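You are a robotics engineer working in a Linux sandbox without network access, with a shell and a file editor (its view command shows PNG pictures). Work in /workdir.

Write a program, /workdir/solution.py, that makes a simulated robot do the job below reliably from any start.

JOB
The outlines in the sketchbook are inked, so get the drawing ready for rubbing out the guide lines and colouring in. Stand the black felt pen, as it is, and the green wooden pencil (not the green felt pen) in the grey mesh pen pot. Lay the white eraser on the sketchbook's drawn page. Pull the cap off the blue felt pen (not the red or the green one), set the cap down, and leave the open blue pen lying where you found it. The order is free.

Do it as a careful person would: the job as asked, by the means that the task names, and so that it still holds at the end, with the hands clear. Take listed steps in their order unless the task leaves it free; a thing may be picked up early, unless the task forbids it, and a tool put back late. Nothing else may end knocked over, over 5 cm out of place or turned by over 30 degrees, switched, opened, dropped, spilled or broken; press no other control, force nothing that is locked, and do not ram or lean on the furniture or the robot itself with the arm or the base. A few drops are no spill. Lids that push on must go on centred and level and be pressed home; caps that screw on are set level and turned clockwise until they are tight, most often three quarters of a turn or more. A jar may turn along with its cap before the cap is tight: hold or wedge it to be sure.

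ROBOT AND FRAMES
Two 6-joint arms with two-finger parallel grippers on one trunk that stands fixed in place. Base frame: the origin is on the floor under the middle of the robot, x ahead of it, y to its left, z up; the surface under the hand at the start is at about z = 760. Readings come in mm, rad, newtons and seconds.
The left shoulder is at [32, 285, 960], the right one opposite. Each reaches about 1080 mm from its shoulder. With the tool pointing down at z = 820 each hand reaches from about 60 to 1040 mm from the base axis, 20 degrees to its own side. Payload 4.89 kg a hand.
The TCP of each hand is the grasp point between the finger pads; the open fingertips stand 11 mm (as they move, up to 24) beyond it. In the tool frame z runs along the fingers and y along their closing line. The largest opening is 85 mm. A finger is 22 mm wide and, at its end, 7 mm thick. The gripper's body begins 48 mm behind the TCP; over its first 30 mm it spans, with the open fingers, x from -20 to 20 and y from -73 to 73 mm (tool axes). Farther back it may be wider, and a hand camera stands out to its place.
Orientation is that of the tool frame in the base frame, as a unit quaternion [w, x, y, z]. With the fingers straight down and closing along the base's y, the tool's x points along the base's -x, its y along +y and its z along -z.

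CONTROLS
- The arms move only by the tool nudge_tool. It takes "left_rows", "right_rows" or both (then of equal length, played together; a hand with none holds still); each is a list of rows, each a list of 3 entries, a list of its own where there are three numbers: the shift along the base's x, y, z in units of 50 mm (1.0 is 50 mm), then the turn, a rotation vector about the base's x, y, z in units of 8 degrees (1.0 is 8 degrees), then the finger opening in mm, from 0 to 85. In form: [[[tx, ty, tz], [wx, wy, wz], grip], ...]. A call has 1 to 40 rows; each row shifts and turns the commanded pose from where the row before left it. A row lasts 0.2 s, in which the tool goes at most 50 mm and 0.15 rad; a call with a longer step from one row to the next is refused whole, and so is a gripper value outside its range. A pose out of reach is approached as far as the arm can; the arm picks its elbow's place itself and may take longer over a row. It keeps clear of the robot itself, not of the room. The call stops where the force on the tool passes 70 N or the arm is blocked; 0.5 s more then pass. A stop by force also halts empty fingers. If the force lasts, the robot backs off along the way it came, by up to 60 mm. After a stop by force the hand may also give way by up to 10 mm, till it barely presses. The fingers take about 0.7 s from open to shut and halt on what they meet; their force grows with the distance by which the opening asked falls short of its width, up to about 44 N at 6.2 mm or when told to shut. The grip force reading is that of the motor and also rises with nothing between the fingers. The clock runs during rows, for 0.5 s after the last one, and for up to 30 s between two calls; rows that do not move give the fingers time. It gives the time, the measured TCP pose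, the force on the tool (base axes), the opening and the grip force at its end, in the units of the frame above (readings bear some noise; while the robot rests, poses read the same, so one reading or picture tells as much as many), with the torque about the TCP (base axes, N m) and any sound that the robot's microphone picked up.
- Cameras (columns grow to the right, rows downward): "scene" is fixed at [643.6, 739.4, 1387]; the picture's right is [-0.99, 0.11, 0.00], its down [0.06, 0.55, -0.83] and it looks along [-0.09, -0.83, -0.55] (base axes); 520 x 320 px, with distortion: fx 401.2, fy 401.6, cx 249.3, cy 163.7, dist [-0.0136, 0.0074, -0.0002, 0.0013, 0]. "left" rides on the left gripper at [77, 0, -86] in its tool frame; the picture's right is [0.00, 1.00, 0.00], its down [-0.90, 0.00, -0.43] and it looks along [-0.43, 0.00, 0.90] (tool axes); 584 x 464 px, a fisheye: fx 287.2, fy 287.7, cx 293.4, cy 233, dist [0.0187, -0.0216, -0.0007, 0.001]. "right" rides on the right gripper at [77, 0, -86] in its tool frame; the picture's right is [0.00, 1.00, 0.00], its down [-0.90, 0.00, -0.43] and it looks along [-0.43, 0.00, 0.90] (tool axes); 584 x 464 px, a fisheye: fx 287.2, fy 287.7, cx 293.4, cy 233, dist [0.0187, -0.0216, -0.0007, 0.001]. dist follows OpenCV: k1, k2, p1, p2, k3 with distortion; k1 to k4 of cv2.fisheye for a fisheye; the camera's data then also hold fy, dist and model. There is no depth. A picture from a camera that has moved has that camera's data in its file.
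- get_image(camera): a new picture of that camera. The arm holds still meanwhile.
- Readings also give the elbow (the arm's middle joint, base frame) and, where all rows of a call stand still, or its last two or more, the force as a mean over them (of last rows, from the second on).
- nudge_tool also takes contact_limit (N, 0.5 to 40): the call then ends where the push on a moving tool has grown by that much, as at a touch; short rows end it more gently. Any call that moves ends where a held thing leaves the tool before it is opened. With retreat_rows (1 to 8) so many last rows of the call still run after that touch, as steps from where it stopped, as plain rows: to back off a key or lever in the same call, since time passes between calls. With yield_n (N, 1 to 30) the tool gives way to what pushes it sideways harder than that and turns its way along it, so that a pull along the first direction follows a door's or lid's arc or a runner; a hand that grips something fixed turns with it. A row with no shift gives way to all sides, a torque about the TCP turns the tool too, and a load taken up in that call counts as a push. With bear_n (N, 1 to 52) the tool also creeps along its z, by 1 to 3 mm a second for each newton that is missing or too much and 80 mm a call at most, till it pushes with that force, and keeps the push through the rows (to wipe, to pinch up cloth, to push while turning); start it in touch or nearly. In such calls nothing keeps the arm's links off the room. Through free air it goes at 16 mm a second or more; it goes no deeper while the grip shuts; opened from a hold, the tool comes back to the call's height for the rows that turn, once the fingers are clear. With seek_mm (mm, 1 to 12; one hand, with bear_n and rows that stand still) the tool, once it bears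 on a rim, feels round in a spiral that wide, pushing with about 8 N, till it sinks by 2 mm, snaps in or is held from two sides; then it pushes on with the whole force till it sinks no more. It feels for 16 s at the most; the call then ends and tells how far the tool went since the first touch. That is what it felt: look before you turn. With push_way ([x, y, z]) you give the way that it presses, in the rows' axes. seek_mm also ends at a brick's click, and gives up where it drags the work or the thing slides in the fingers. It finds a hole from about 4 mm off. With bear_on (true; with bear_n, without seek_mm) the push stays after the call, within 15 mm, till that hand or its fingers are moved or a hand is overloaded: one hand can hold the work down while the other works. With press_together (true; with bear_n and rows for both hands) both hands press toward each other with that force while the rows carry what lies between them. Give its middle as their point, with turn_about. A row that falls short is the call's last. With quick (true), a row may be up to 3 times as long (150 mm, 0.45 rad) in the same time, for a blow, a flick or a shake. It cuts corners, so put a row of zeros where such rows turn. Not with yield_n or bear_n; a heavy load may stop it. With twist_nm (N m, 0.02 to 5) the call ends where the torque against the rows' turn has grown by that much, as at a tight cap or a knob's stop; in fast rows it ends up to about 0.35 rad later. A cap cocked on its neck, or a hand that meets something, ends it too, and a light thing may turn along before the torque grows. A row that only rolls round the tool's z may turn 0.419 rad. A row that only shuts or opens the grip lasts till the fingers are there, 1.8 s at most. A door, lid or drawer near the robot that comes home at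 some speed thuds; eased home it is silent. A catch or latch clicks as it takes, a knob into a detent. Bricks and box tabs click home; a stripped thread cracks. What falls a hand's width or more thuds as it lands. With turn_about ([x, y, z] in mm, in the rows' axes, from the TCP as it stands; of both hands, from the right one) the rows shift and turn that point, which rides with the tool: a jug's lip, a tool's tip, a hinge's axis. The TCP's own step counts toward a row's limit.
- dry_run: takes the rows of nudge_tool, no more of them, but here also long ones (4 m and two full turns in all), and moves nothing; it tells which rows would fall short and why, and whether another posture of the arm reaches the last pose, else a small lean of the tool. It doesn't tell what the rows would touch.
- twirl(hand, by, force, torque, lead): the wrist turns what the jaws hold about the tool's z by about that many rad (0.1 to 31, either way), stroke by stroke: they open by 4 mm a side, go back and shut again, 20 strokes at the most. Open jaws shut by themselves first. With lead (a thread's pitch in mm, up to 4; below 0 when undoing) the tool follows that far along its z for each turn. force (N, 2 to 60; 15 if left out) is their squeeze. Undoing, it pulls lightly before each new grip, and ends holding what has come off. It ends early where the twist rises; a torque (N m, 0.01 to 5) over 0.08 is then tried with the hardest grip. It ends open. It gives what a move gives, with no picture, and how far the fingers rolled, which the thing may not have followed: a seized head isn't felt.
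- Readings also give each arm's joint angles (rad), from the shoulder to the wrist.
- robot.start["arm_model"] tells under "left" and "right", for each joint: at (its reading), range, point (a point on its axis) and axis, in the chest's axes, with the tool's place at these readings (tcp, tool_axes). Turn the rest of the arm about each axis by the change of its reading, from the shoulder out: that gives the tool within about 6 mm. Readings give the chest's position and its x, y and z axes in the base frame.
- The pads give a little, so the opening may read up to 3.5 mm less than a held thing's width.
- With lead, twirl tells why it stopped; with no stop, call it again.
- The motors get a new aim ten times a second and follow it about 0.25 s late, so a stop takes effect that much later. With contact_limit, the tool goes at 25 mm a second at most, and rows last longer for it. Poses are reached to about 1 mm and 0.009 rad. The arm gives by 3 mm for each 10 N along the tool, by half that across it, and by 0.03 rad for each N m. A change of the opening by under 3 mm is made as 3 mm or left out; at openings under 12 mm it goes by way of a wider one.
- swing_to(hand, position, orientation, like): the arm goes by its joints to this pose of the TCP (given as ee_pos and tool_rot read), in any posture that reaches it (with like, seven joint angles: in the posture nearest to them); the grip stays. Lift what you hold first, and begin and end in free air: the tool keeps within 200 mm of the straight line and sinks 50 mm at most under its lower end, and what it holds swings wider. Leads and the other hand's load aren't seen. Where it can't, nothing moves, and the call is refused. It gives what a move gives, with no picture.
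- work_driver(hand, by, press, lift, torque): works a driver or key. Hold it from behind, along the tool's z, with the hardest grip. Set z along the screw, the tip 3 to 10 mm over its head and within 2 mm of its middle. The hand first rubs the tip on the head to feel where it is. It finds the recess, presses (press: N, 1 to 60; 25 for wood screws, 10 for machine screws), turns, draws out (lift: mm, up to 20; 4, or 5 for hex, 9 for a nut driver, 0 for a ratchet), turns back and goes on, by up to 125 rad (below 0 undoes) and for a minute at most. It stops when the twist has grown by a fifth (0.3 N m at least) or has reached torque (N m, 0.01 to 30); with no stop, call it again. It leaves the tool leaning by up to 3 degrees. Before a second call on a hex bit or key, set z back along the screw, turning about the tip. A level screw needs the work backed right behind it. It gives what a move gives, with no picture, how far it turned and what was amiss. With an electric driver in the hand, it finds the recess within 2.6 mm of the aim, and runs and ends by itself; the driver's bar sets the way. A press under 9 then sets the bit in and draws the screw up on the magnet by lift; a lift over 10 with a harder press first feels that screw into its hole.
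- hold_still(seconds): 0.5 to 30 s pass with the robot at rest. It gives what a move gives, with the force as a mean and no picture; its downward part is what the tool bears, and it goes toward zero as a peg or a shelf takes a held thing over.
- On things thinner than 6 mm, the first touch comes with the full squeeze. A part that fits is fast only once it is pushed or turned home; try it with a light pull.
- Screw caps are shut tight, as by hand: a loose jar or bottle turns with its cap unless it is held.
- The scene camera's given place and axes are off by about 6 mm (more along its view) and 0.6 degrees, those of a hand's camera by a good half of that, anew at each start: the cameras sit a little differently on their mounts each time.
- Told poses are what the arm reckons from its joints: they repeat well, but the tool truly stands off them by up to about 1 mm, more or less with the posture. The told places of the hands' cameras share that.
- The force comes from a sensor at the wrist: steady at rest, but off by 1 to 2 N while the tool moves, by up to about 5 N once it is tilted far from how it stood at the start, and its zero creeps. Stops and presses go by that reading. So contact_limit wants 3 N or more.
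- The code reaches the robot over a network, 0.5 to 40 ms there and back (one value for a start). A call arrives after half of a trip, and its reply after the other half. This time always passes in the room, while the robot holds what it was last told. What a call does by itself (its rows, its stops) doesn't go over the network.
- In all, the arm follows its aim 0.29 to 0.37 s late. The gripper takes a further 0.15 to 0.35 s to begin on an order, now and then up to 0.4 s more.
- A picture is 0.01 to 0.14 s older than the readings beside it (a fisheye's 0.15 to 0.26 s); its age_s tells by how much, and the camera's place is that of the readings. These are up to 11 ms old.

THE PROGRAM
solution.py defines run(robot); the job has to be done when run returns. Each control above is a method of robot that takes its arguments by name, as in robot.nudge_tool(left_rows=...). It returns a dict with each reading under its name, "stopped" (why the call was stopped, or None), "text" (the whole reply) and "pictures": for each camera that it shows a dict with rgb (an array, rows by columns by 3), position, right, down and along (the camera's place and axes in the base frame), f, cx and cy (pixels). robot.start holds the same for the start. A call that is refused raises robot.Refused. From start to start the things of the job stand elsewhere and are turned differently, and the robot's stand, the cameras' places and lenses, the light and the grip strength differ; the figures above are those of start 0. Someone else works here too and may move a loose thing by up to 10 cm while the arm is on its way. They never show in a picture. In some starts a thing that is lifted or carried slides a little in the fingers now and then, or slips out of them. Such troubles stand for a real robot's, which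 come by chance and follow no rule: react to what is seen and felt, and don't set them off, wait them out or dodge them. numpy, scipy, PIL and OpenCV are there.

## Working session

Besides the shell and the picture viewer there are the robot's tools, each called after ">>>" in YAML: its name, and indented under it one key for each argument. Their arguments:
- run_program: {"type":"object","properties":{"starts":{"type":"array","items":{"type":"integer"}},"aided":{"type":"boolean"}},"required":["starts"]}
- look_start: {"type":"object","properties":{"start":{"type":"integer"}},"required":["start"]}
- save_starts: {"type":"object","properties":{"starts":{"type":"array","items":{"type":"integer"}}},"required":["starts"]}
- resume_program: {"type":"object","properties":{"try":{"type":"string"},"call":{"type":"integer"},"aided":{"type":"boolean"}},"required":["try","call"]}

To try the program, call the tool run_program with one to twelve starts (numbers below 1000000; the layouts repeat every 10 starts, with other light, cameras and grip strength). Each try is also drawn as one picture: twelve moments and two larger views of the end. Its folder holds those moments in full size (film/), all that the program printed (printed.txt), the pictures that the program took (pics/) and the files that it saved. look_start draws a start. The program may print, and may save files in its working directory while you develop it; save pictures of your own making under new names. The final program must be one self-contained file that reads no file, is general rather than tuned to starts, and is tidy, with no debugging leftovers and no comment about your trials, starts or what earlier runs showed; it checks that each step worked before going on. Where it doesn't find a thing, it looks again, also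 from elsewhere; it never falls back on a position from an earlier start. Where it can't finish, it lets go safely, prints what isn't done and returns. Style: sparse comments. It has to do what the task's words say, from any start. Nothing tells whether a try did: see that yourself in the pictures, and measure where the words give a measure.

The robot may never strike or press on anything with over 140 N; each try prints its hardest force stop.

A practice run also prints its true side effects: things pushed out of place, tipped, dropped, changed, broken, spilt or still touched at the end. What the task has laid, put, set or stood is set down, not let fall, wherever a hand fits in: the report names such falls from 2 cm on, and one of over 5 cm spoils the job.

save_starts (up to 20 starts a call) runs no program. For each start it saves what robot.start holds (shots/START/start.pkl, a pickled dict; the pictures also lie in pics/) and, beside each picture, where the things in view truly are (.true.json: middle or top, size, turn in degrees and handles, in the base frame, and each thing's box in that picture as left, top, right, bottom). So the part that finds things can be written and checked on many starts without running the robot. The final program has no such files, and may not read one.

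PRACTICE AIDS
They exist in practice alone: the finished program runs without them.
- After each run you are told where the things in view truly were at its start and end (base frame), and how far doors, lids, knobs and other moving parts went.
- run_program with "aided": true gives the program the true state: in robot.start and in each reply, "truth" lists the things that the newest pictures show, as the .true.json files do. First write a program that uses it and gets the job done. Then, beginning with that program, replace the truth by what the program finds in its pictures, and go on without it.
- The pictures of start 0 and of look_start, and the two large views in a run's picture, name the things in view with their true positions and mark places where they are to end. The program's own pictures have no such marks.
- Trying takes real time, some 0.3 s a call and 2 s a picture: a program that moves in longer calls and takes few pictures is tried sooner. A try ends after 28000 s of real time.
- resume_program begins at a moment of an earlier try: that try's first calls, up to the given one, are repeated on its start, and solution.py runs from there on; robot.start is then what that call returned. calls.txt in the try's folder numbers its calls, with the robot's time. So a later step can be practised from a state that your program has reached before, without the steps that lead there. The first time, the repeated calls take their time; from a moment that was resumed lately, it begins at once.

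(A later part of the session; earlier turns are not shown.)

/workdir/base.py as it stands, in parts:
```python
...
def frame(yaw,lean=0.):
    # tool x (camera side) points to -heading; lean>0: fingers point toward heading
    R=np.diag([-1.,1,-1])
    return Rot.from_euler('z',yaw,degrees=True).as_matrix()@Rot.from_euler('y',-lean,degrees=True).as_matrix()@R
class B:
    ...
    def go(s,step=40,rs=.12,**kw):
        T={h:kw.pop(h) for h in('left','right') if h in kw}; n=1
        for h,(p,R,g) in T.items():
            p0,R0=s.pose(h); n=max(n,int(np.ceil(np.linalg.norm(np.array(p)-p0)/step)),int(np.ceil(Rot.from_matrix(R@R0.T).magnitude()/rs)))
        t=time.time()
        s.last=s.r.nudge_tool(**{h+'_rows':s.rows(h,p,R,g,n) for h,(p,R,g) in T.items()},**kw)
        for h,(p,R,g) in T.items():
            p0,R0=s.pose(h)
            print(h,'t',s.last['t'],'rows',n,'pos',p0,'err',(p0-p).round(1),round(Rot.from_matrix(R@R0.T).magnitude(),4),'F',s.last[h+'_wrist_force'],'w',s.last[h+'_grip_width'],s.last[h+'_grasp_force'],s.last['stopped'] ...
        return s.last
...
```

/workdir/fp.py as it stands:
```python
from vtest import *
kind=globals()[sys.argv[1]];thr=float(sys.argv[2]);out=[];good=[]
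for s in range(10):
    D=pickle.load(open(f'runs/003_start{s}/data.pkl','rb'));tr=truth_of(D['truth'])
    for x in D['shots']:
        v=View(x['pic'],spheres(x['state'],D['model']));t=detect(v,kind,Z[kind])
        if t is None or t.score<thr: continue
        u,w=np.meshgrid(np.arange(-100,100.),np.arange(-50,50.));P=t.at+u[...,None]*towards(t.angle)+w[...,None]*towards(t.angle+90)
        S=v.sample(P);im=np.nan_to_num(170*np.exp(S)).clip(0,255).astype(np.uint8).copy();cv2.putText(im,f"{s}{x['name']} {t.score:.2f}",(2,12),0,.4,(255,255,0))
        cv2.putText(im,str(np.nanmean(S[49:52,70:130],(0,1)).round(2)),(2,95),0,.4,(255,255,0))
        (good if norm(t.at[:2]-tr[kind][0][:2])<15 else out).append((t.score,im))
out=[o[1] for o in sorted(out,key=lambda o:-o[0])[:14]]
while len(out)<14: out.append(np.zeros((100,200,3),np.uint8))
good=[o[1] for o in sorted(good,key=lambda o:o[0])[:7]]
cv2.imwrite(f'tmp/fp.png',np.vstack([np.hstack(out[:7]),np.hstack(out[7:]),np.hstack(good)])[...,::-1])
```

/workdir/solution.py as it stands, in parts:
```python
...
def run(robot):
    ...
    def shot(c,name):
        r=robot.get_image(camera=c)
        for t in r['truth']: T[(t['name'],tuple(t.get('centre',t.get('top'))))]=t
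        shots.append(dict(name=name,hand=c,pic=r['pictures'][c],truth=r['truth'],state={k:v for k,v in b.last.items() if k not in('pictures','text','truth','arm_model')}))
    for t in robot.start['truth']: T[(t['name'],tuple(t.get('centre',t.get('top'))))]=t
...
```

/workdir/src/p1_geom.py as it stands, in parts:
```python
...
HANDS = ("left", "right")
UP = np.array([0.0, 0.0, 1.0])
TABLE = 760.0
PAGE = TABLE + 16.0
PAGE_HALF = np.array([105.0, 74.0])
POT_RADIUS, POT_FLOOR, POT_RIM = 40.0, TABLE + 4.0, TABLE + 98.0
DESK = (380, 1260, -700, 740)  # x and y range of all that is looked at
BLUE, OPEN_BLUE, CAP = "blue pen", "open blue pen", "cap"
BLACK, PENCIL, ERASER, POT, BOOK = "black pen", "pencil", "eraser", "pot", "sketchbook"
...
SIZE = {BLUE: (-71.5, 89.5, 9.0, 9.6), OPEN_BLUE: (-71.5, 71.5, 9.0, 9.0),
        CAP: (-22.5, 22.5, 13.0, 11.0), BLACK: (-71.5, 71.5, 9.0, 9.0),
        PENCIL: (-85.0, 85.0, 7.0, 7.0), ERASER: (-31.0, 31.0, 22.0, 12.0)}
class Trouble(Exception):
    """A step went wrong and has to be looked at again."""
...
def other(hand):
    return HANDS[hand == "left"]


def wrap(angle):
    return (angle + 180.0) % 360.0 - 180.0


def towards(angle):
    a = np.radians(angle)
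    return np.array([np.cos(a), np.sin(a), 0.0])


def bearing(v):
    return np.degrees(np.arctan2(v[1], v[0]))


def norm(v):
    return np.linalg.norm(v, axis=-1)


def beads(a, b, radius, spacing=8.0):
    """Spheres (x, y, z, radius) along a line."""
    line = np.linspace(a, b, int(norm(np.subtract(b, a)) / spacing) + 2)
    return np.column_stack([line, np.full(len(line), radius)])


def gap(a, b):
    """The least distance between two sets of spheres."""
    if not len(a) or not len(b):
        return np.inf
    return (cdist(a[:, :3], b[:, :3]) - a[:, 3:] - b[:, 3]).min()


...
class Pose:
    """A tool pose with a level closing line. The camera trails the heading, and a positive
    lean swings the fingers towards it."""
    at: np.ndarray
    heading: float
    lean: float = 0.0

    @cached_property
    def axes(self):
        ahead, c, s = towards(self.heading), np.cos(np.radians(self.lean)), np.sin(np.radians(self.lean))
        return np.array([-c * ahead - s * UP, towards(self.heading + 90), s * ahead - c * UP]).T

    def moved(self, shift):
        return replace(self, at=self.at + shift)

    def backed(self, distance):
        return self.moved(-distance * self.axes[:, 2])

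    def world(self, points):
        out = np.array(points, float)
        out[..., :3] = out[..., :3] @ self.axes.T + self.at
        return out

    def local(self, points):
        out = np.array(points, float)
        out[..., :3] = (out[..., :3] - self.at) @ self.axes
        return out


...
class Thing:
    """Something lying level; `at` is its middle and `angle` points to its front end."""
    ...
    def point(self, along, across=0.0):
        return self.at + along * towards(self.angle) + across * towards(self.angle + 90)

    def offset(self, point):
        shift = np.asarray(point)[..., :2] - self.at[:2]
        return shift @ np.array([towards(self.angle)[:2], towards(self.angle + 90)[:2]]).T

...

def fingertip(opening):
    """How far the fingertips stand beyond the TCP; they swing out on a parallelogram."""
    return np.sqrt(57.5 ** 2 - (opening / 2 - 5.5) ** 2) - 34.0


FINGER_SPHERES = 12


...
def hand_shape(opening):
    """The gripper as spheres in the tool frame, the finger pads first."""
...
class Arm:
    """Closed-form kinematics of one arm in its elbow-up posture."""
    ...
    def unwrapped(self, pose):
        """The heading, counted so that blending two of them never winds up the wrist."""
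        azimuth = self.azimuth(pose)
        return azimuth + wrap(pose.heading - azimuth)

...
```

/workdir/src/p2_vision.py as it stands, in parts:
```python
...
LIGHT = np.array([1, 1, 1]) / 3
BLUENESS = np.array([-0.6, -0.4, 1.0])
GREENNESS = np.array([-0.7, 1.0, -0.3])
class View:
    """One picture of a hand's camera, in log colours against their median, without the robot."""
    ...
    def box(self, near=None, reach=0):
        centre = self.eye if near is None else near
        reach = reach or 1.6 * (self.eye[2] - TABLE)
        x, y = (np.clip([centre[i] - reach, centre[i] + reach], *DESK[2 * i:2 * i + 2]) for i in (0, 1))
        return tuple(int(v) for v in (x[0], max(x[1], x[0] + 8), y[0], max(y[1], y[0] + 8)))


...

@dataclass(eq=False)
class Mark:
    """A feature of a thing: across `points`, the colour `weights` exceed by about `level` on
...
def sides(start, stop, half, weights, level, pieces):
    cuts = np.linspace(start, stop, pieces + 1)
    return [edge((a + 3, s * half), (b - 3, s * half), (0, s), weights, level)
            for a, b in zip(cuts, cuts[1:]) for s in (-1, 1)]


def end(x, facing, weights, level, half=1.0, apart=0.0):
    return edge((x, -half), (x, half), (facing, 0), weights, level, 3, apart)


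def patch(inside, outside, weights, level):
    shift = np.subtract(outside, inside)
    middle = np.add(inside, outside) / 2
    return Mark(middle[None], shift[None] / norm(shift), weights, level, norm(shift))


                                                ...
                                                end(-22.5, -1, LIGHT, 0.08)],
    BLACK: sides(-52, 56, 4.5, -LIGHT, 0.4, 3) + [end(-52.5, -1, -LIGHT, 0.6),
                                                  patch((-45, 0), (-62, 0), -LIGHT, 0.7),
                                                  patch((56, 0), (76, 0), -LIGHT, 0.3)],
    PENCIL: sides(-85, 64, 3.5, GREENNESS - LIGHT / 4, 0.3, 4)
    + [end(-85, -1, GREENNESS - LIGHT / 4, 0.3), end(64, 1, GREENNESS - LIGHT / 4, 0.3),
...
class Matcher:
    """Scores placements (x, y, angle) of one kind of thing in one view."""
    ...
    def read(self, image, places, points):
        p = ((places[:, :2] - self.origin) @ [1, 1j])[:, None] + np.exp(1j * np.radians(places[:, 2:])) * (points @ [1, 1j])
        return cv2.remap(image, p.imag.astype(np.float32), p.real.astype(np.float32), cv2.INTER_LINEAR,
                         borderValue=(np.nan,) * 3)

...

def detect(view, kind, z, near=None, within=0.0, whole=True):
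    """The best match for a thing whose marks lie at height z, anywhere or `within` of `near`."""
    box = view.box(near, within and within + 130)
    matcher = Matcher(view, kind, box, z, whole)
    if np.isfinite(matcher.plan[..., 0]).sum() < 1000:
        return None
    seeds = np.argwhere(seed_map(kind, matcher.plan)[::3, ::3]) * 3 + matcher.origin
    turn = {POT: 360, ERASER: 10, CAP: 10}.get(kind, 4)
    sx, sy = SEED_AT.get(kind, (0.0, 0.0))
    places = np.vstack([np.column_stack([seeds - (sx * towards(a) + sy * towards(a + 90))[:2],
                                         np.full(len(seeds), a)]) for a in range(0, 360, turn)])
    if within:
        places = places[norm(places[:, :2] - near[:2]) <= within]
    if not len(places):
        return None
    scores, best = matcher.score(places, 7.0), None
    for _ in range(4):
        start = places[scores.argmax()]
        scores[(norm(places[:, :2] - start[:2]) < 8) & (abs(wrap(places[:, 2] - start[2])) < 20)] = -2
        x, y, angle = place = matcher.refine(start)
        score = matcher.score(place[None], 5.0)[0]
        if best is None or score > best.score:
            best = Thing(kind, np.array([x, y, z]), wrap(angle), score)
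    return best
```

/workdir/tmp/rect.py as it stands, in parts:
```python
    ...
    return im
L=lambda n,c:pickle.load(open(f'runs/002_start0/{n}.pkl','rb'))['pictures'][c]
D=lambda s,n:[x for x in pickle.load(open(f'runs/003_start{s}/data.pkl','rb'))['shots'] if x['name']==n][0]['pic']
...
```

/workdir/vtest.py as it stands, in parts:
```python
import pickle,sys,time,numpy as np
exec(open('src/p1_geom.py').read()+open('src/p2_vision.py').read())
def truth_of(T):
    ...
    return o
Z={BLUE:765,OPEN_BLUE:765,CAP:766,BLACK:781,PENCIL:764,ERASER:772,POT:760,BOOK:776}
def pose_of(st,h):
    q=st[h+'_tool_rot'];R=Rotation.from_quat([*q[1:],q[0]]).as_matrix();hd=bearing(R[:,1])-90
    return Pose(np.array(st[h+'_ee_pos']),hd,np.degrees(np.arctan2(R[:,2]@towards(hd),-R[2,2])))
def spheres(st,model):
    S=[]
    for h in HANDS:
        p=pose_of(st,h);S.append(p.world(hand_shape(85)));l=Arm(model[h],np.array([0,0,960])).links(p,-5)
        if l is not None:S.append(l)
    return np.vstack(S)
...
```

View /workdir/tmp/fp.png

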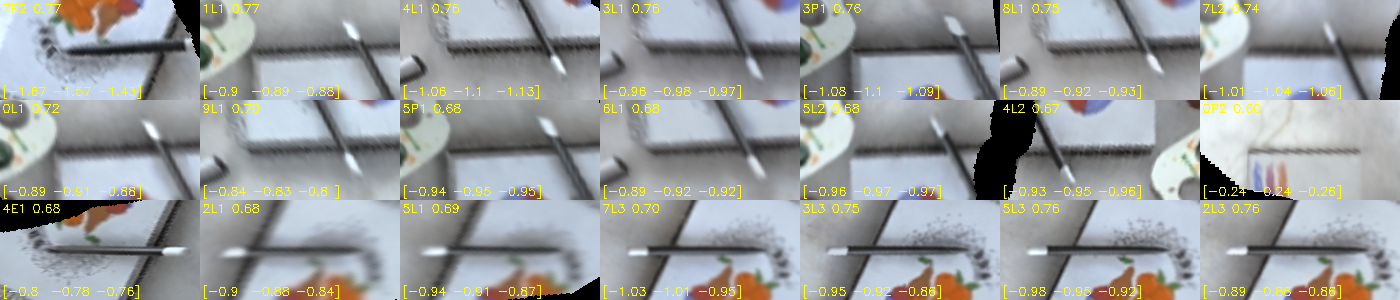

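```bash
cd /workdir; export PYTHONPATH=$PYTHONPATH:/workdir; python3 - <<'E'
s=open('src/p2_vision.py').read()
old=s[s.index("    BLACK: sides(-52, 56"):s.index("    PENCIL: sides(-85")]
new='''    BLACK: sides(-52, 50, 4.5, -LIGHT, 0.3, 3) + sides(-71, -54, 4, LIGHT, 0.15, 1)
    + [end(-52.5, -1, -LIGHT, 0.4), patch((-45, 0), (-62, 0), -LIGHT, 0.6),
       patch((52, 0), (78, 0), -LIGHT, 0.3)],
'''
s=s.replace(old,new)
open('src/p2_vision.py','w').write(s)
E
python3 vtest.py BLACK; python3 fp.py BLACK 0.4
```

```text
0: L1 0.69(4,0,-0) R1 x0.41 L2 x0.35 L3 0.90(2,-2,-1) R2 0.84(3,2,-1) E1 x0.23 P1 0.29(11,-9,-179) P2 x0.35
1: L1 0.78(3,-6,-0) R1 x0.21 L2 x0.31 L3 0.95(1,-5,-1) R2 0.88(4,-0,-1) E1 MISS0.16 P1 MISS0.28 P2 x0.31
2: L1 0.72(7,-12,-0) R1 x0.46 L2 x0.34 L3 0.85(0,-8,-1) R2 0.86(-1,-7,-2) E1 x0.21 P1 x0.32 P2 x0.42
3: L1 0.71(-0,-2,-0) R1 x0.28 L2 x0.37 L3 0.82(-2,2,-1) R2 0.77(5,-0,-2) E1 0.77(-4,-2,-2) P1 MISS0.58 P2 x0.31
4: L1 0.75(5,-2,-0) R1 MISS0.44 L2 MISS0.53 L3 0.84(4,-4,-1) R2 MISS0.54 E1 0.61(2,-2,-0) P1 x0.21 P2 x0.29
5: L1 0.80(10,-7,-1) R1 MISS0.41 L2 MISS0.57 L3 0.82(5,-6,-0) R2 MISS0.45 E1 x0.40 P1 MISS0.50 P2 x0.29
6: L1 0.65(6,-3,-0) R1 MISS0.44 L2 x0.36 L3 0.87(3,-4,-0) R2 0.88(-2,-3,-1) E1 x0.29 P1 MISS0.25 P2 x0.31
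7: L1 0.29(5,-6,-180) R1 x0.40 L2 MISS0.44 L3 0.73(1,-1,-1) R2 MISS0.62 E1 0.74(-4,-2,-3) P1 MISS0.53 P2 x0.17
8: L1 0.74(-7,5,-0) R1 x0.51 L2 x0.37 L3 0.83(0,-3,-1) R2 0.75(-0,-1,-2) E1 x0.28 P1 MISS0.39 P2 x0.20
9: L1 0.77(2,5,-0) R1 x0.33 L2 x0.39 L3 0.84(5,3,-0) R2 0.80(6,-4,-2) E1 0.75(-2,2,-3) P1 MISS0.35 P2 x0.20
26.39139461517334
```

View /workdir/tmp/fp.png

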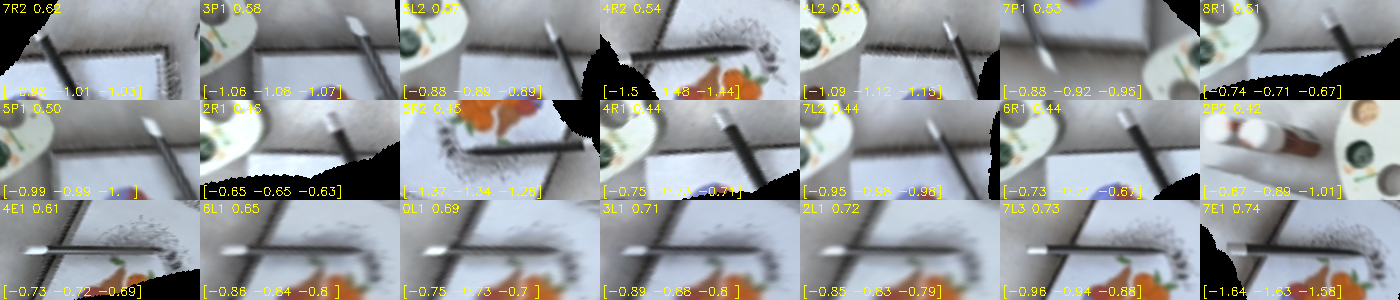

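```bash
cd /workdir; export PYTHONPATH=$PYTHONPATH:/workdir; python3 - <<'E'
s=open('src/p2_vision.py').read()
s=s.replace('''sides(-52, 50, 4.5, -LIGHT, 0.3, 3) + sides(-71, -54, 4, LIGHT, 0.15, 1)
''','''sides(-52, 50, 4.5, -LIGHT, 0.3, 3) + [patch((-62, 0), (-62, y), LIGHT, 0.15) for y in (-10, 10)]
''')
s+='''def bare_table(view, step):
    """Where the view shows nothing but the table top, as a map of the desk."""
    plan = view.plan(DESK, TABLE, step)
    seen = np.isfinite(plan[..., 0])
    coarse = np.where(seen[..., None], np.clip(128 + 100 * plan, 0, 255), 128).astype(np.uint8)
    change = cv2.medianBlur(coarse, 3) / 100 - cv2.medianBlur(coarse, 160 // step | 1) / 100
    odd = (abs(change @ LIGHT) > 0.22) | (np.ptp(change, axis=2) > 0.15) | (plan @ LIGHT < -0.55)
    plain = seen & (distance_to(odd) * step > 12)
    count, labels, stats, _ = cv2.connectedComponentsWithStats(plain.astype(np.uint8), connectivity=4)
    return plain & (labels == 1 + stats[1:, cv2.CC_STAT_AREA].argmax()) if count > 1 else plain


def distance_to(mask):
    return cv2.distanceTransform((~mask).astype(np.uint8), cv2.DIST_L2, 5)


'''
open('src/p2_vision.py','w').write(s)
E
cat > tmp/bare.py <<'E'
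from vtest import *
out=[]
for s in range(10):
    D=pickle.load(open(f'runs/003_start{s}/data.pkl','rb'));B=0;im=None
    for x in D['shots'][:5]:
        v=View(x['pic'],spheres(x['state'],D['model']));B=B|bare_table(v,4)
        p=v.plan(DESK,TABLE,4);im=p if im is None else np.where(np.isfinite(p),p,im)
    im=np.nan_to_num(150*np.exp(im)).clip(0,255).astype(np.uint8);im[B>0,1]=220;out.append(im)
cv2.imwrite('tmp/m.png',np.vstack([np.hstack(out[:5]),np.hstack(out[5:])])[...,::-1])
E
python3 tmp/bare.py
```

```text
(no output)
```

View /workdir/tmp/m.png

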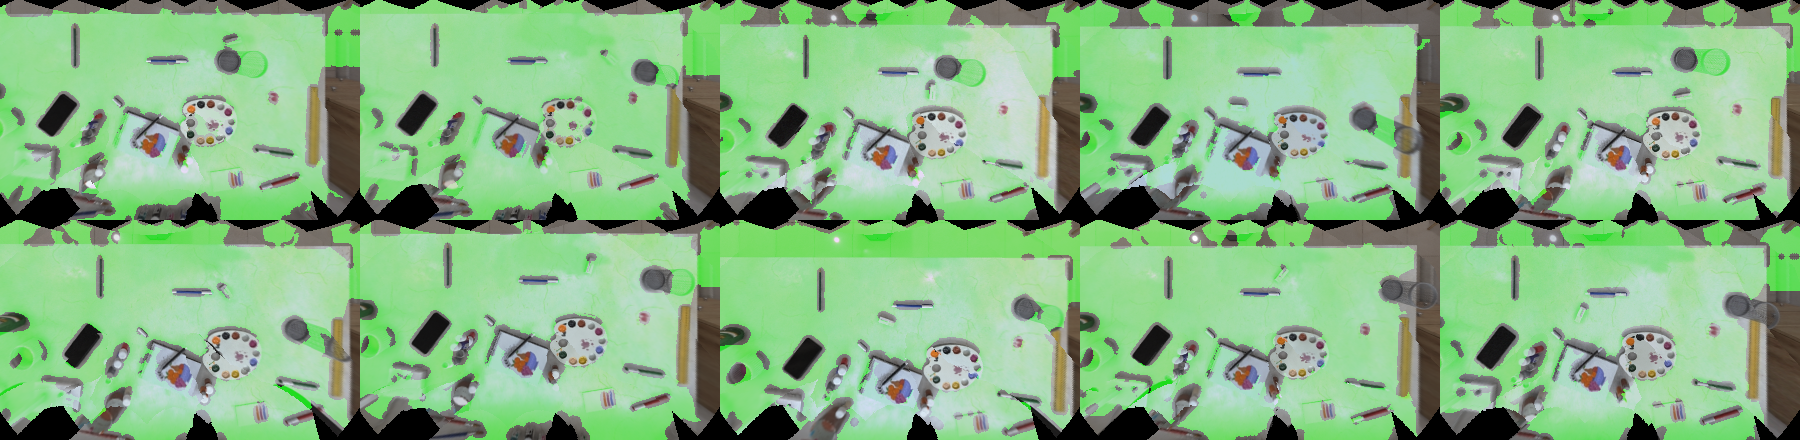

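```bash
cd /workdir; export PYTHONPATH=$PYTHONPATH:/workdir; python3 - <<'E'
s=open('src/p2_vision.py').read()
s=s[:s.index('def bare_table')]+'''def distance_to(mask):
    return cv2.distanceTransform((~mask).astype(np.uint8), cv2.DIST_L2, 5)


def bare_votes(view, step):
    """A map of the desk: above zero where the view shows the bare table, below where it doesn't."""
    plan = cv2.blur(view.plan(DESK, TABLE, step / 2), (1, 1))
    plan = cv2.resize(plan, None, fx=0.5, fy=0.5, interpolation=cv2.INTER_AREA)
    seen = np.isfinite(plan[..., 0])
    odd = plan @ LIGHT < -0.6
    for weights, level in ((LIGHT, 0.2), (BLUENESS, 0.15), (GREENNESS, 0.1)):
        channel = (plan @ weights).astype(np.float32)
        highest, lowest = (cv2.dilate(np.nan_to_num(s * channel, nan=-9), np.ones((3, 3))) for s in (1, -1))
        odd |= seen & (highest + lowest > level)
    plain = seen & (distance_to(odd) * step > 8)
    _, labels, stats, _ = cv2.connectedComponentsWithStats(plain.astype(np.uint8), connectivity=4)
    table = plain & (labels == np.bincount(labels[plain], minlength=1).argmax())
    x, y = np.indices(seen.shape) * step + (DESK[::2] - view.eye[:2])[:, None, None]
    return (table * 2.0 - 1.0) * seen * (1 + (x ** 2 + y ** 2) / (view.eye[2] - TABLE) ** 2) ** -2


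'''
s=s.replace("plan = cv2.blur(view.plan(DESK, TABLE, step / 2), (1, 1))\n    plan = cv2.resize(plan, None,","plan = cv2.resize(view.plan(DESK, TABLE, step / 2), None,").replace("_, labels, stats, _ = cv2.connectedComponentsWithStats(","_, labels = cv2.connectedComponents(")
open('src/p2_vision.py','w').write(s)
E
sed -i 's/B=B|bare_table(v,4)/B=B+bare_votes(v,4)/' tmp/bare.py; python3 tmp/bare.py
```

```text
(no output)
```

View /workdir/tmp/m.png

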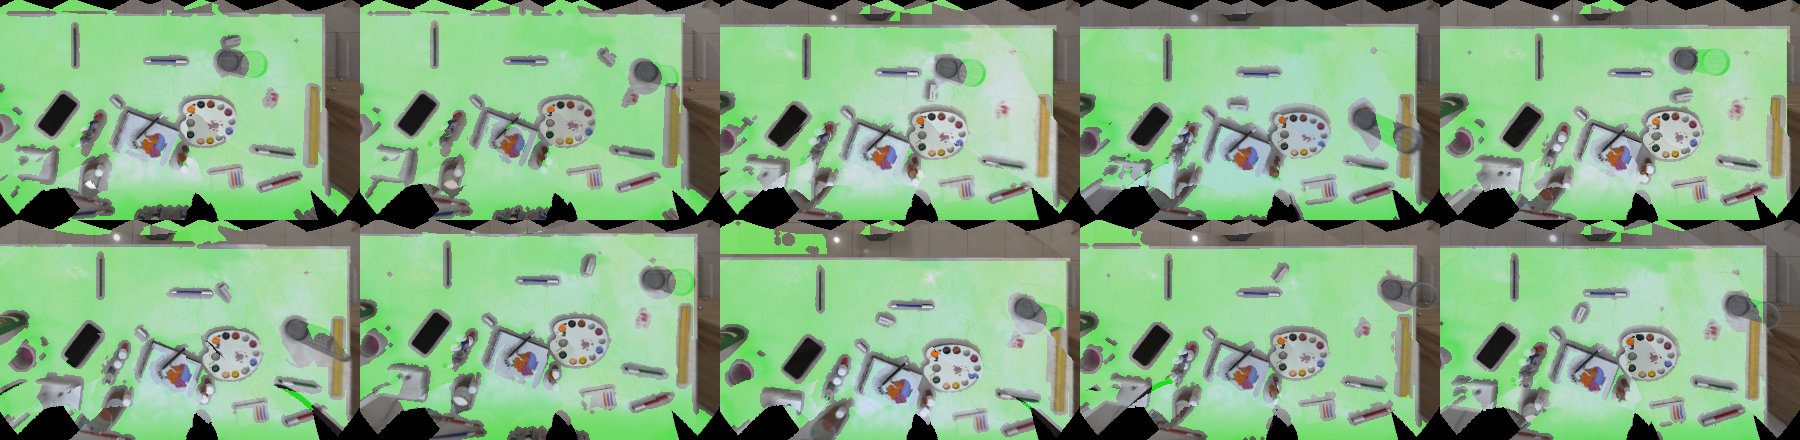

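```bash
cd /workdir; python3 - <<'E'
s=open('src/p2_vision.py').read()
a=s.index('def detect('); b=s.index('    if np.isfinite(matcher.plan[..., 0]).sum() < 1000')
s=s[:a]+'''def detect(view, kind, ground, near=None, within=0.0, whole=True):
    """The best match for a thing that rests at the height `ground`, anywhere or `within` of `near`."""
    height = SIZE[kind][3] if kind in SIZE else 0.0
    z = ground + (height if kind == ERASER else height / 2)
    matcher = Matcher(view, kind, view.box(near, within and within + 130), z, whole)
'''+s[b:]
s=s.replace("Thing(kind, np.array([x, y, z]), wrap(angle), score)","Thing(kind, np.array([x, y, ground + height / 2]), wrap(angle), score)")
open('src/p2_vision.py','w').write(s)
s=open('vtest.py').read()
s=s.replace("Z={BLUE:765,OPEN_BLUE:765,CAP:766,BLACK:781,PENCIL:764,ERASER:772,POT:760,BOOK:776}","Z={BLUE:760,OPEN_BLUE:760,CAP:760,BLACK:776,PENCIL:760,ERASER:760,POT:760,BOOK:776}")
open('vtest.py','w').write(s)
s=open('src/p1_geom.py').read()
old=s[s.index("    @cached_property\n    def spheres(self):"):s.index("def fingertip")]
s=s.replace(old,'''    @cached_property
    def spheres(self):
        if self.kind == POT:
            return np.array([(*(self.at + 33 * towards(a) + z * UP), 9)
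                             for a in range(0, 360, 24) for z in np.linspace(10, POT_RIM - TABLE - 7, 6)])
        if self.kind == BOOK:
            return np.vstack([beads(self.point(-105, y) - 8 * UP, self.point(100, y) - 8 * UP, 8, 16)
                              for y in np.linspace(-68, 68, 9)])
        rear, front, width, height = SIZE[self.kind]
        r, side = height / 2, (width - height) / 2
        return np.vstack([beads(self.point(rear + r, y), self.point(front - r, y), r)
                          for y in ((-side, side) if side > 0.5 else (0.0,))])


''')
s=s.replace('''FINGER_SPHERES = 12
''','''def finger_drop(opening, lean):
    """How far the lowest corner of the fingers lies under the TCP."""
    return fingertip(opening) * np.cos(np.radians(lean)) + 11 * abs(np.sin(np.radians(lean)))


PADS = 12
CAMERA = np.array([77.0, 0.0, -86.0])
''')
s=s.replace('''@dataclass(eq=False)
class Pose:''','''def joined(sets):
    return np.vstack([np.empty((0, 4)), *sets])


@dataclass(eq=False)
class Pose:''')
open('src/p1_geom.py','w').write(s)
E
cat > src/p3_motion.py <<'E'
# ---------------------------------------------------------------- the desk, as far as it is known

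CELL = 4
CARRY = TABLE + 34.0  # clears all that lies flat
CLUTTER = TABLE + 55.0  # taken as the height of whatever else stands about


class Desk:
    def __init__(self):
        self.things, self.standing = {}, {}
        self.cells = np.dstack(np.meshgrid(np.arange(*DESK[:2], CELL), np.arange(*DESK[2:], CELL), indexing="ij"))
        self.votes = np.zeros(self.cells.shape[:2])
        self.explained = np.zeros(self.cells.shape[:2], bool)
        self.space = self.votes.copy()

    def chart(self, view=None):
        if view:
            self.votes += bare_votes(view, CELL)
        clutter = cv2.morphologyEx(((self.votes <= 0) & ~self.explained).astype(np.uint8),
                                   cv2.MORPH_OPEN, np.ones((3, 3)))
        self.space = CELL * distance_to(clutter > 0)

    def note(self, thing):
        self.things[thing.kind] = thing
        for x, y, _, radius in thing.spheres:
            self.explained |= norm(self.cells - (x, y)) < radius + (30 if thing.kind == POT else 20)
        self.chart()

    def room(self, points):
        """The level distance from unknown things."""
        index = np.clip((points[:, :2] - DESK[::2]) / CELL, 0, np.subtract(self.space.shape, 1)).astype(int)
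        return self.space[index[:, 0], index[:, 1]]

    def on_page(self, points, margin=0.0):
        book = self.things.get(BOOK)
        return book is not None and (abs(book.offset(points)) < PAGE_HALF - margin).all()

    def ground(self, point, margin=0.0):
        return PAGE if self.on_page(point, margin) else TABLE

    def tall(self):
        pot = [self.things[POT].spheres] if POT in self.things else []
        return joined(pot + [beads(*ends, 7, 12) for ends in self.standing.values()])

    def flat(self, *but):
        return joined(thing.spheres for kind, thing in self.things.items() if kind not in (POT, *but))

    def headroom(self, spheres):
        z, radius = spheres[:, 2], spheres[:, 3]
        over_clutter = np.hypot(self.room(spheres), np.maximum(z - CLUTTER, 0)) - radius - 6
        return min(over_clutter.min(), (z - radius).min() - CARRY)


# ---------------------------------------------------------------- the robot

@dataclass(eq=False)
class Load:
    """What a hand holds: its two ends and its spheres in the tool frame."""
    kind: str
    ends: np.ndarray
    spheres: np.ndarray
    width: float

    def lying(self, pose):
        rear, front = pose.world(self.ends)
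        first, last = SIZE[self.kind][:2]
        return Thing(self.kind, rear + (front - rear) * first / (first - last), bearing(front - rear))


class Rig:
    """Moves the hands along routes that keep clear of the desk's things and of each other."""

    def __init__(self, robot, desk):
        self.robot, self.desk, self.reading = robot, desk, robot.start
        chest = np.array(robot.start["chest position"])
        self.arms = {hand: Arm(robot.start["arm_model"][hand], chest) for hand in HANDS}
        self.opening = {hand: int(min(85, round(self.width(hand)))) for hand in HANDS}
        self.load = dict.fromkeys(HANDS)
        self.pose, self.aim = {}, {}
        for hand in HANDS:
            self.sync(hand)

    def width(self, hand):
        return self.reading[hand + "_grip_width"]

    def sync(self, hand):
        at = np.array(self.reading[hand + "_ee_pos"], float)
        axes = Rotation.from_quat(np.roll(self.reading[hand + "_tool_rot"], -1)).as_matrix()
        heading = bearing(axes[:, 1]) - 90
        self.aim[hand] = at, axes
        self.pose[hand] = Pose(at, heading, np.degrees(np.arctan2(axes[:, 2] @ towards(heading), -axes[2, 2])))

    def body(self, hand, pose, opening, load=None, slack=10.0):
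        """Hand, load and forearm as spheres, or None where the pose is out of reach."""
        links = self.arms[hand].links(pose, slack)
        if links is None:
            return None
        shape = hand_shape(round(load.width) if load else opening)
        return joined([pose.world(joined([shape, load.spheres]) if load else shape), links])

    def occupied(self, hand):
        body = self.body(hand, self.pose[hand], self.opening[hand], self.load[hand], -20)
        return self.pose[hand].world(hand_shape(85)) if body is None else body

    def view(self, hand):
        picture = self.robot.get_image(camera=hand)["pictures"][hand]
        return View(picture, joined([self.pose[hand].world(hand_shape(round(max(self.width(hand), 0)))),
                                     self.occupied(other(hand))]))

    def row(self, hand, pose):
        at, axes = self.aim[hand]
        turn = Rotation.from_matrix(pose.axes @ axes.T).as_rotvec(degrees=True)
        self.aim[hand], self.pose[hand] = (pose.at, pose.axes), pose
        return [((pose.at - at) / 50).tolist(), (turn / 8).tolist(), float(self.opening[hand])]

    def play(self, hand, path, **options):
        """Runs through the poses, one a row, and tells why the arm stopped early, if it did."""
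        for first in range(0, len(path), 40):
            rows = [self.row(hand, pose) for pose in path[first:first + 40]]
            try:
                self.reading = self.robot.nudge_tool(**{hand + "_rows": rows}, **options)
            except self.robot.Refused as refusal:
                self.sync(hand)
                raise Trouble(f"a move was refused: {refusal}")
            if self.reading["stopped"]:
                self.sync(hand)
                break
        self.check_loads()
        return self.reading["stopped"]

    def check_loads(self):
        for hand, load in self.load.items():
            if load and self.width(hand) < min(load.width / 2, 6):
                self.load[hand] = None
                if not self.load[other(hand)] or self.load[other(hand)].kind != load.kind:
                    lost = load.lying(self.pose[hand])
                    lost.at[2] = self.desk.ground(lost.at) + SIZE[load.kind][3] / 2
                    self.desk.things[load.kind] = lost
                raise Trouble(f"the {load.kind} slipped out of the {hand} hand")

    def numbers(self, hand, pose):
        return np.array([*pose.at, self.arms[hand].unwrapped(pose), pose.lean])

    def paced(self, hand, keys, step, ease=3):
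        """Poses for the rows of a path through the keys, with a soft start and end."""
        keys = np.array([self.numbers(hand, pose) for pose in [self.pose[hand], *keys]])
        change = np.diff(keys, axis=0)
        rows = np.maximum(norm(change[:, :3]) / step, norm(change[:, 3:]) / min(7.5, 2 + step / 5)) + 1e-6
        count = int(np.ceil(rows.sum())) + ease - 1
        speed = np.minimum(np.minimum(np.arange(1, count + 1), np.arange(count, 0, -1)), ease)
        times = np.cumsum(speed) / speed.sum() * rows.sum()
        path = np.array([np.interp(times, np.cumsum([0, *rows]), column) for column in keys.T]).T
        return [Pose(p[:3], p[3], p[4]) for p in path]

    def move(self, hand, *keys, step=15.0):
        stopped = self.play(hand, self.paced(hand, keys, step) + [keys[-1]])
        if stopped:
            raise Trouble(f"the {hand} hand was stopped: {stopped}")

    def feel(self, hand, *keys, step=2.5):
        """Creeps on until the hand touches something, and tells whether it did."""
        return bool(self.play(hand, self.paced(hand, keys, step, 1), contact_limit=3))

    def grip(self, hand, opening):
        if opening != self.opening[hand]:
            self.opening[hand] = opening
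            self.play(hand, [self.pose[hand]] * 3)

    def travel(self, hand, goal):
        route = self.route(hand, goal)
        if route is None and not self.load[other(hand)]:
            self.park(other(hand))
            route = self.route(hand, goal)
        if route is None:
            raise Trouble(f"the {hand} hand finds no way")
        self.move(hand, *route, goal, step=25.0 if self.load[hand] else 42.0)
        self.sync(hand)
        if norm(self.pose[hand].at - goal.at) > 4 or abs(wrap(self.pose[hand].heading - goal.heading)) > 3:
            raise Trouble(f"the {hand} hand fell short")

    def rest(self, hand):
        return Pose(np.array([480.0, 450.0 if hand == "left" else -450.0, TABLE + 280]), 0.0)

    def park(self, hand):
        route = self.route(hand, self.rest(hand))
        if route is None:
            raise Trouble(f"the {hand} hand can't get out of the way")
        if norm(self.pose[hand].at - self.rest(hand).at) > 20:
            self.move(hand, *route, self.rest(hand), step=42.0)
            self.sync(hand)

    def route(self, hand, goal):
        """Key poses of the best way to the goal: low where the hand carries something."""
        start, end = self.numbers(hand, self.pose[hand]), self.numbers(hand, goal)
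        aside = towards(bearing(end - start) + 90)
        best, least = None, np.inf
        for bend in (0, -70, 70, -140, 140, -240, 240):
            length = 2 * np.hypot(norm(end[:2] - start[:2]) / 2, bend)
            if length >= least:
                break
            s = np.linspace(0, 1, int(max(length / 25, norm(end[3:] - start[3:]) / 8)) + 2)
            line = start + np.outer(s, end - start)
            line[:, :3] += np.outer(np.sin(np.pi * s), bend * aside)
            if self.load[hand]:
                line[:, 4] = start[4] + (end[4] - start[4]) * s ** 3
                line[:, 2] = min(start[2], end[2])
            else:
                line[:, 2] += np.sin(np.pi * s) * np.clip(TABLE + 150 - line[:, 2], 0, length / 3)
            poses = self.cleared(hand, line, start[2], end[2])
            if poses:
                heights = np.array([pose.at[2] for pose in poses])
                cost = length + (heights - line[:, 2]).mean() * (length / 40 if self.load[hand] else 1)
                if cost < least:
                    best, least = poses, cost
        return best

    def cleared(self, hand, line, first, last):
        """The line of poses, lifted wherever something is in the way; None if that doesn't help."""
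        tall, rival = self.desk.tall(), self.occupied(other(hand))

        def margins(numbers, z):
            pose = Pose(np.array([*numbers[:2], z]), *numbers[3:])
            body = self.body(hand, pose, self.opening[hand], self.load[hand], 3)
            if body is None:
                return np.full(3, -np.inf)
            return np.array([gap(body, tall) - 15, gap(body, rival) - 20, self.desk.headroom(body)])

        # Close to either end, the way may be as tight as that end is.
        share = np.clip(1 - norm(line[:, None, :2] - line[[0, -1], :2]) / 60, 0, 1)
        tight = np.clip([margins(line[0], first), margins(line[-1], last)], -30, 0) - 1
        tight[:, 2] = 0
        allowed = np.minimum(share[:, :1] * tight[0], share[:, 1:] * tight[1])
        heights = []
        for numbers, limit in zip(line, allowed):
            z = next((z for z in np.arange(numbers[2], TABLE + 400, 8) if (margins(numbers, z) >= limit).all()), None)
            if z is None:
                return None
            heights.append(z)
        heights[0], heights[-1] = max(heights[0], first), max(heights[-1], last)
        apart = np.maximum(abs(np.subtract.outer(*[np.arange(len(line))] * 2)) - 1, 0)
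        heights = (np.array(heights) - 22 * apart).max(1)
        if all((margins(numbers, z) >= limit).all() for numbers, z, limit in zip(line, heights, allowed)):
            return [Pose(np.array([*numbers[:2], z]), *numbers[3:]) for numbers, z in zip(line, heights)]
        return None


E
```

```text
(no output)
```

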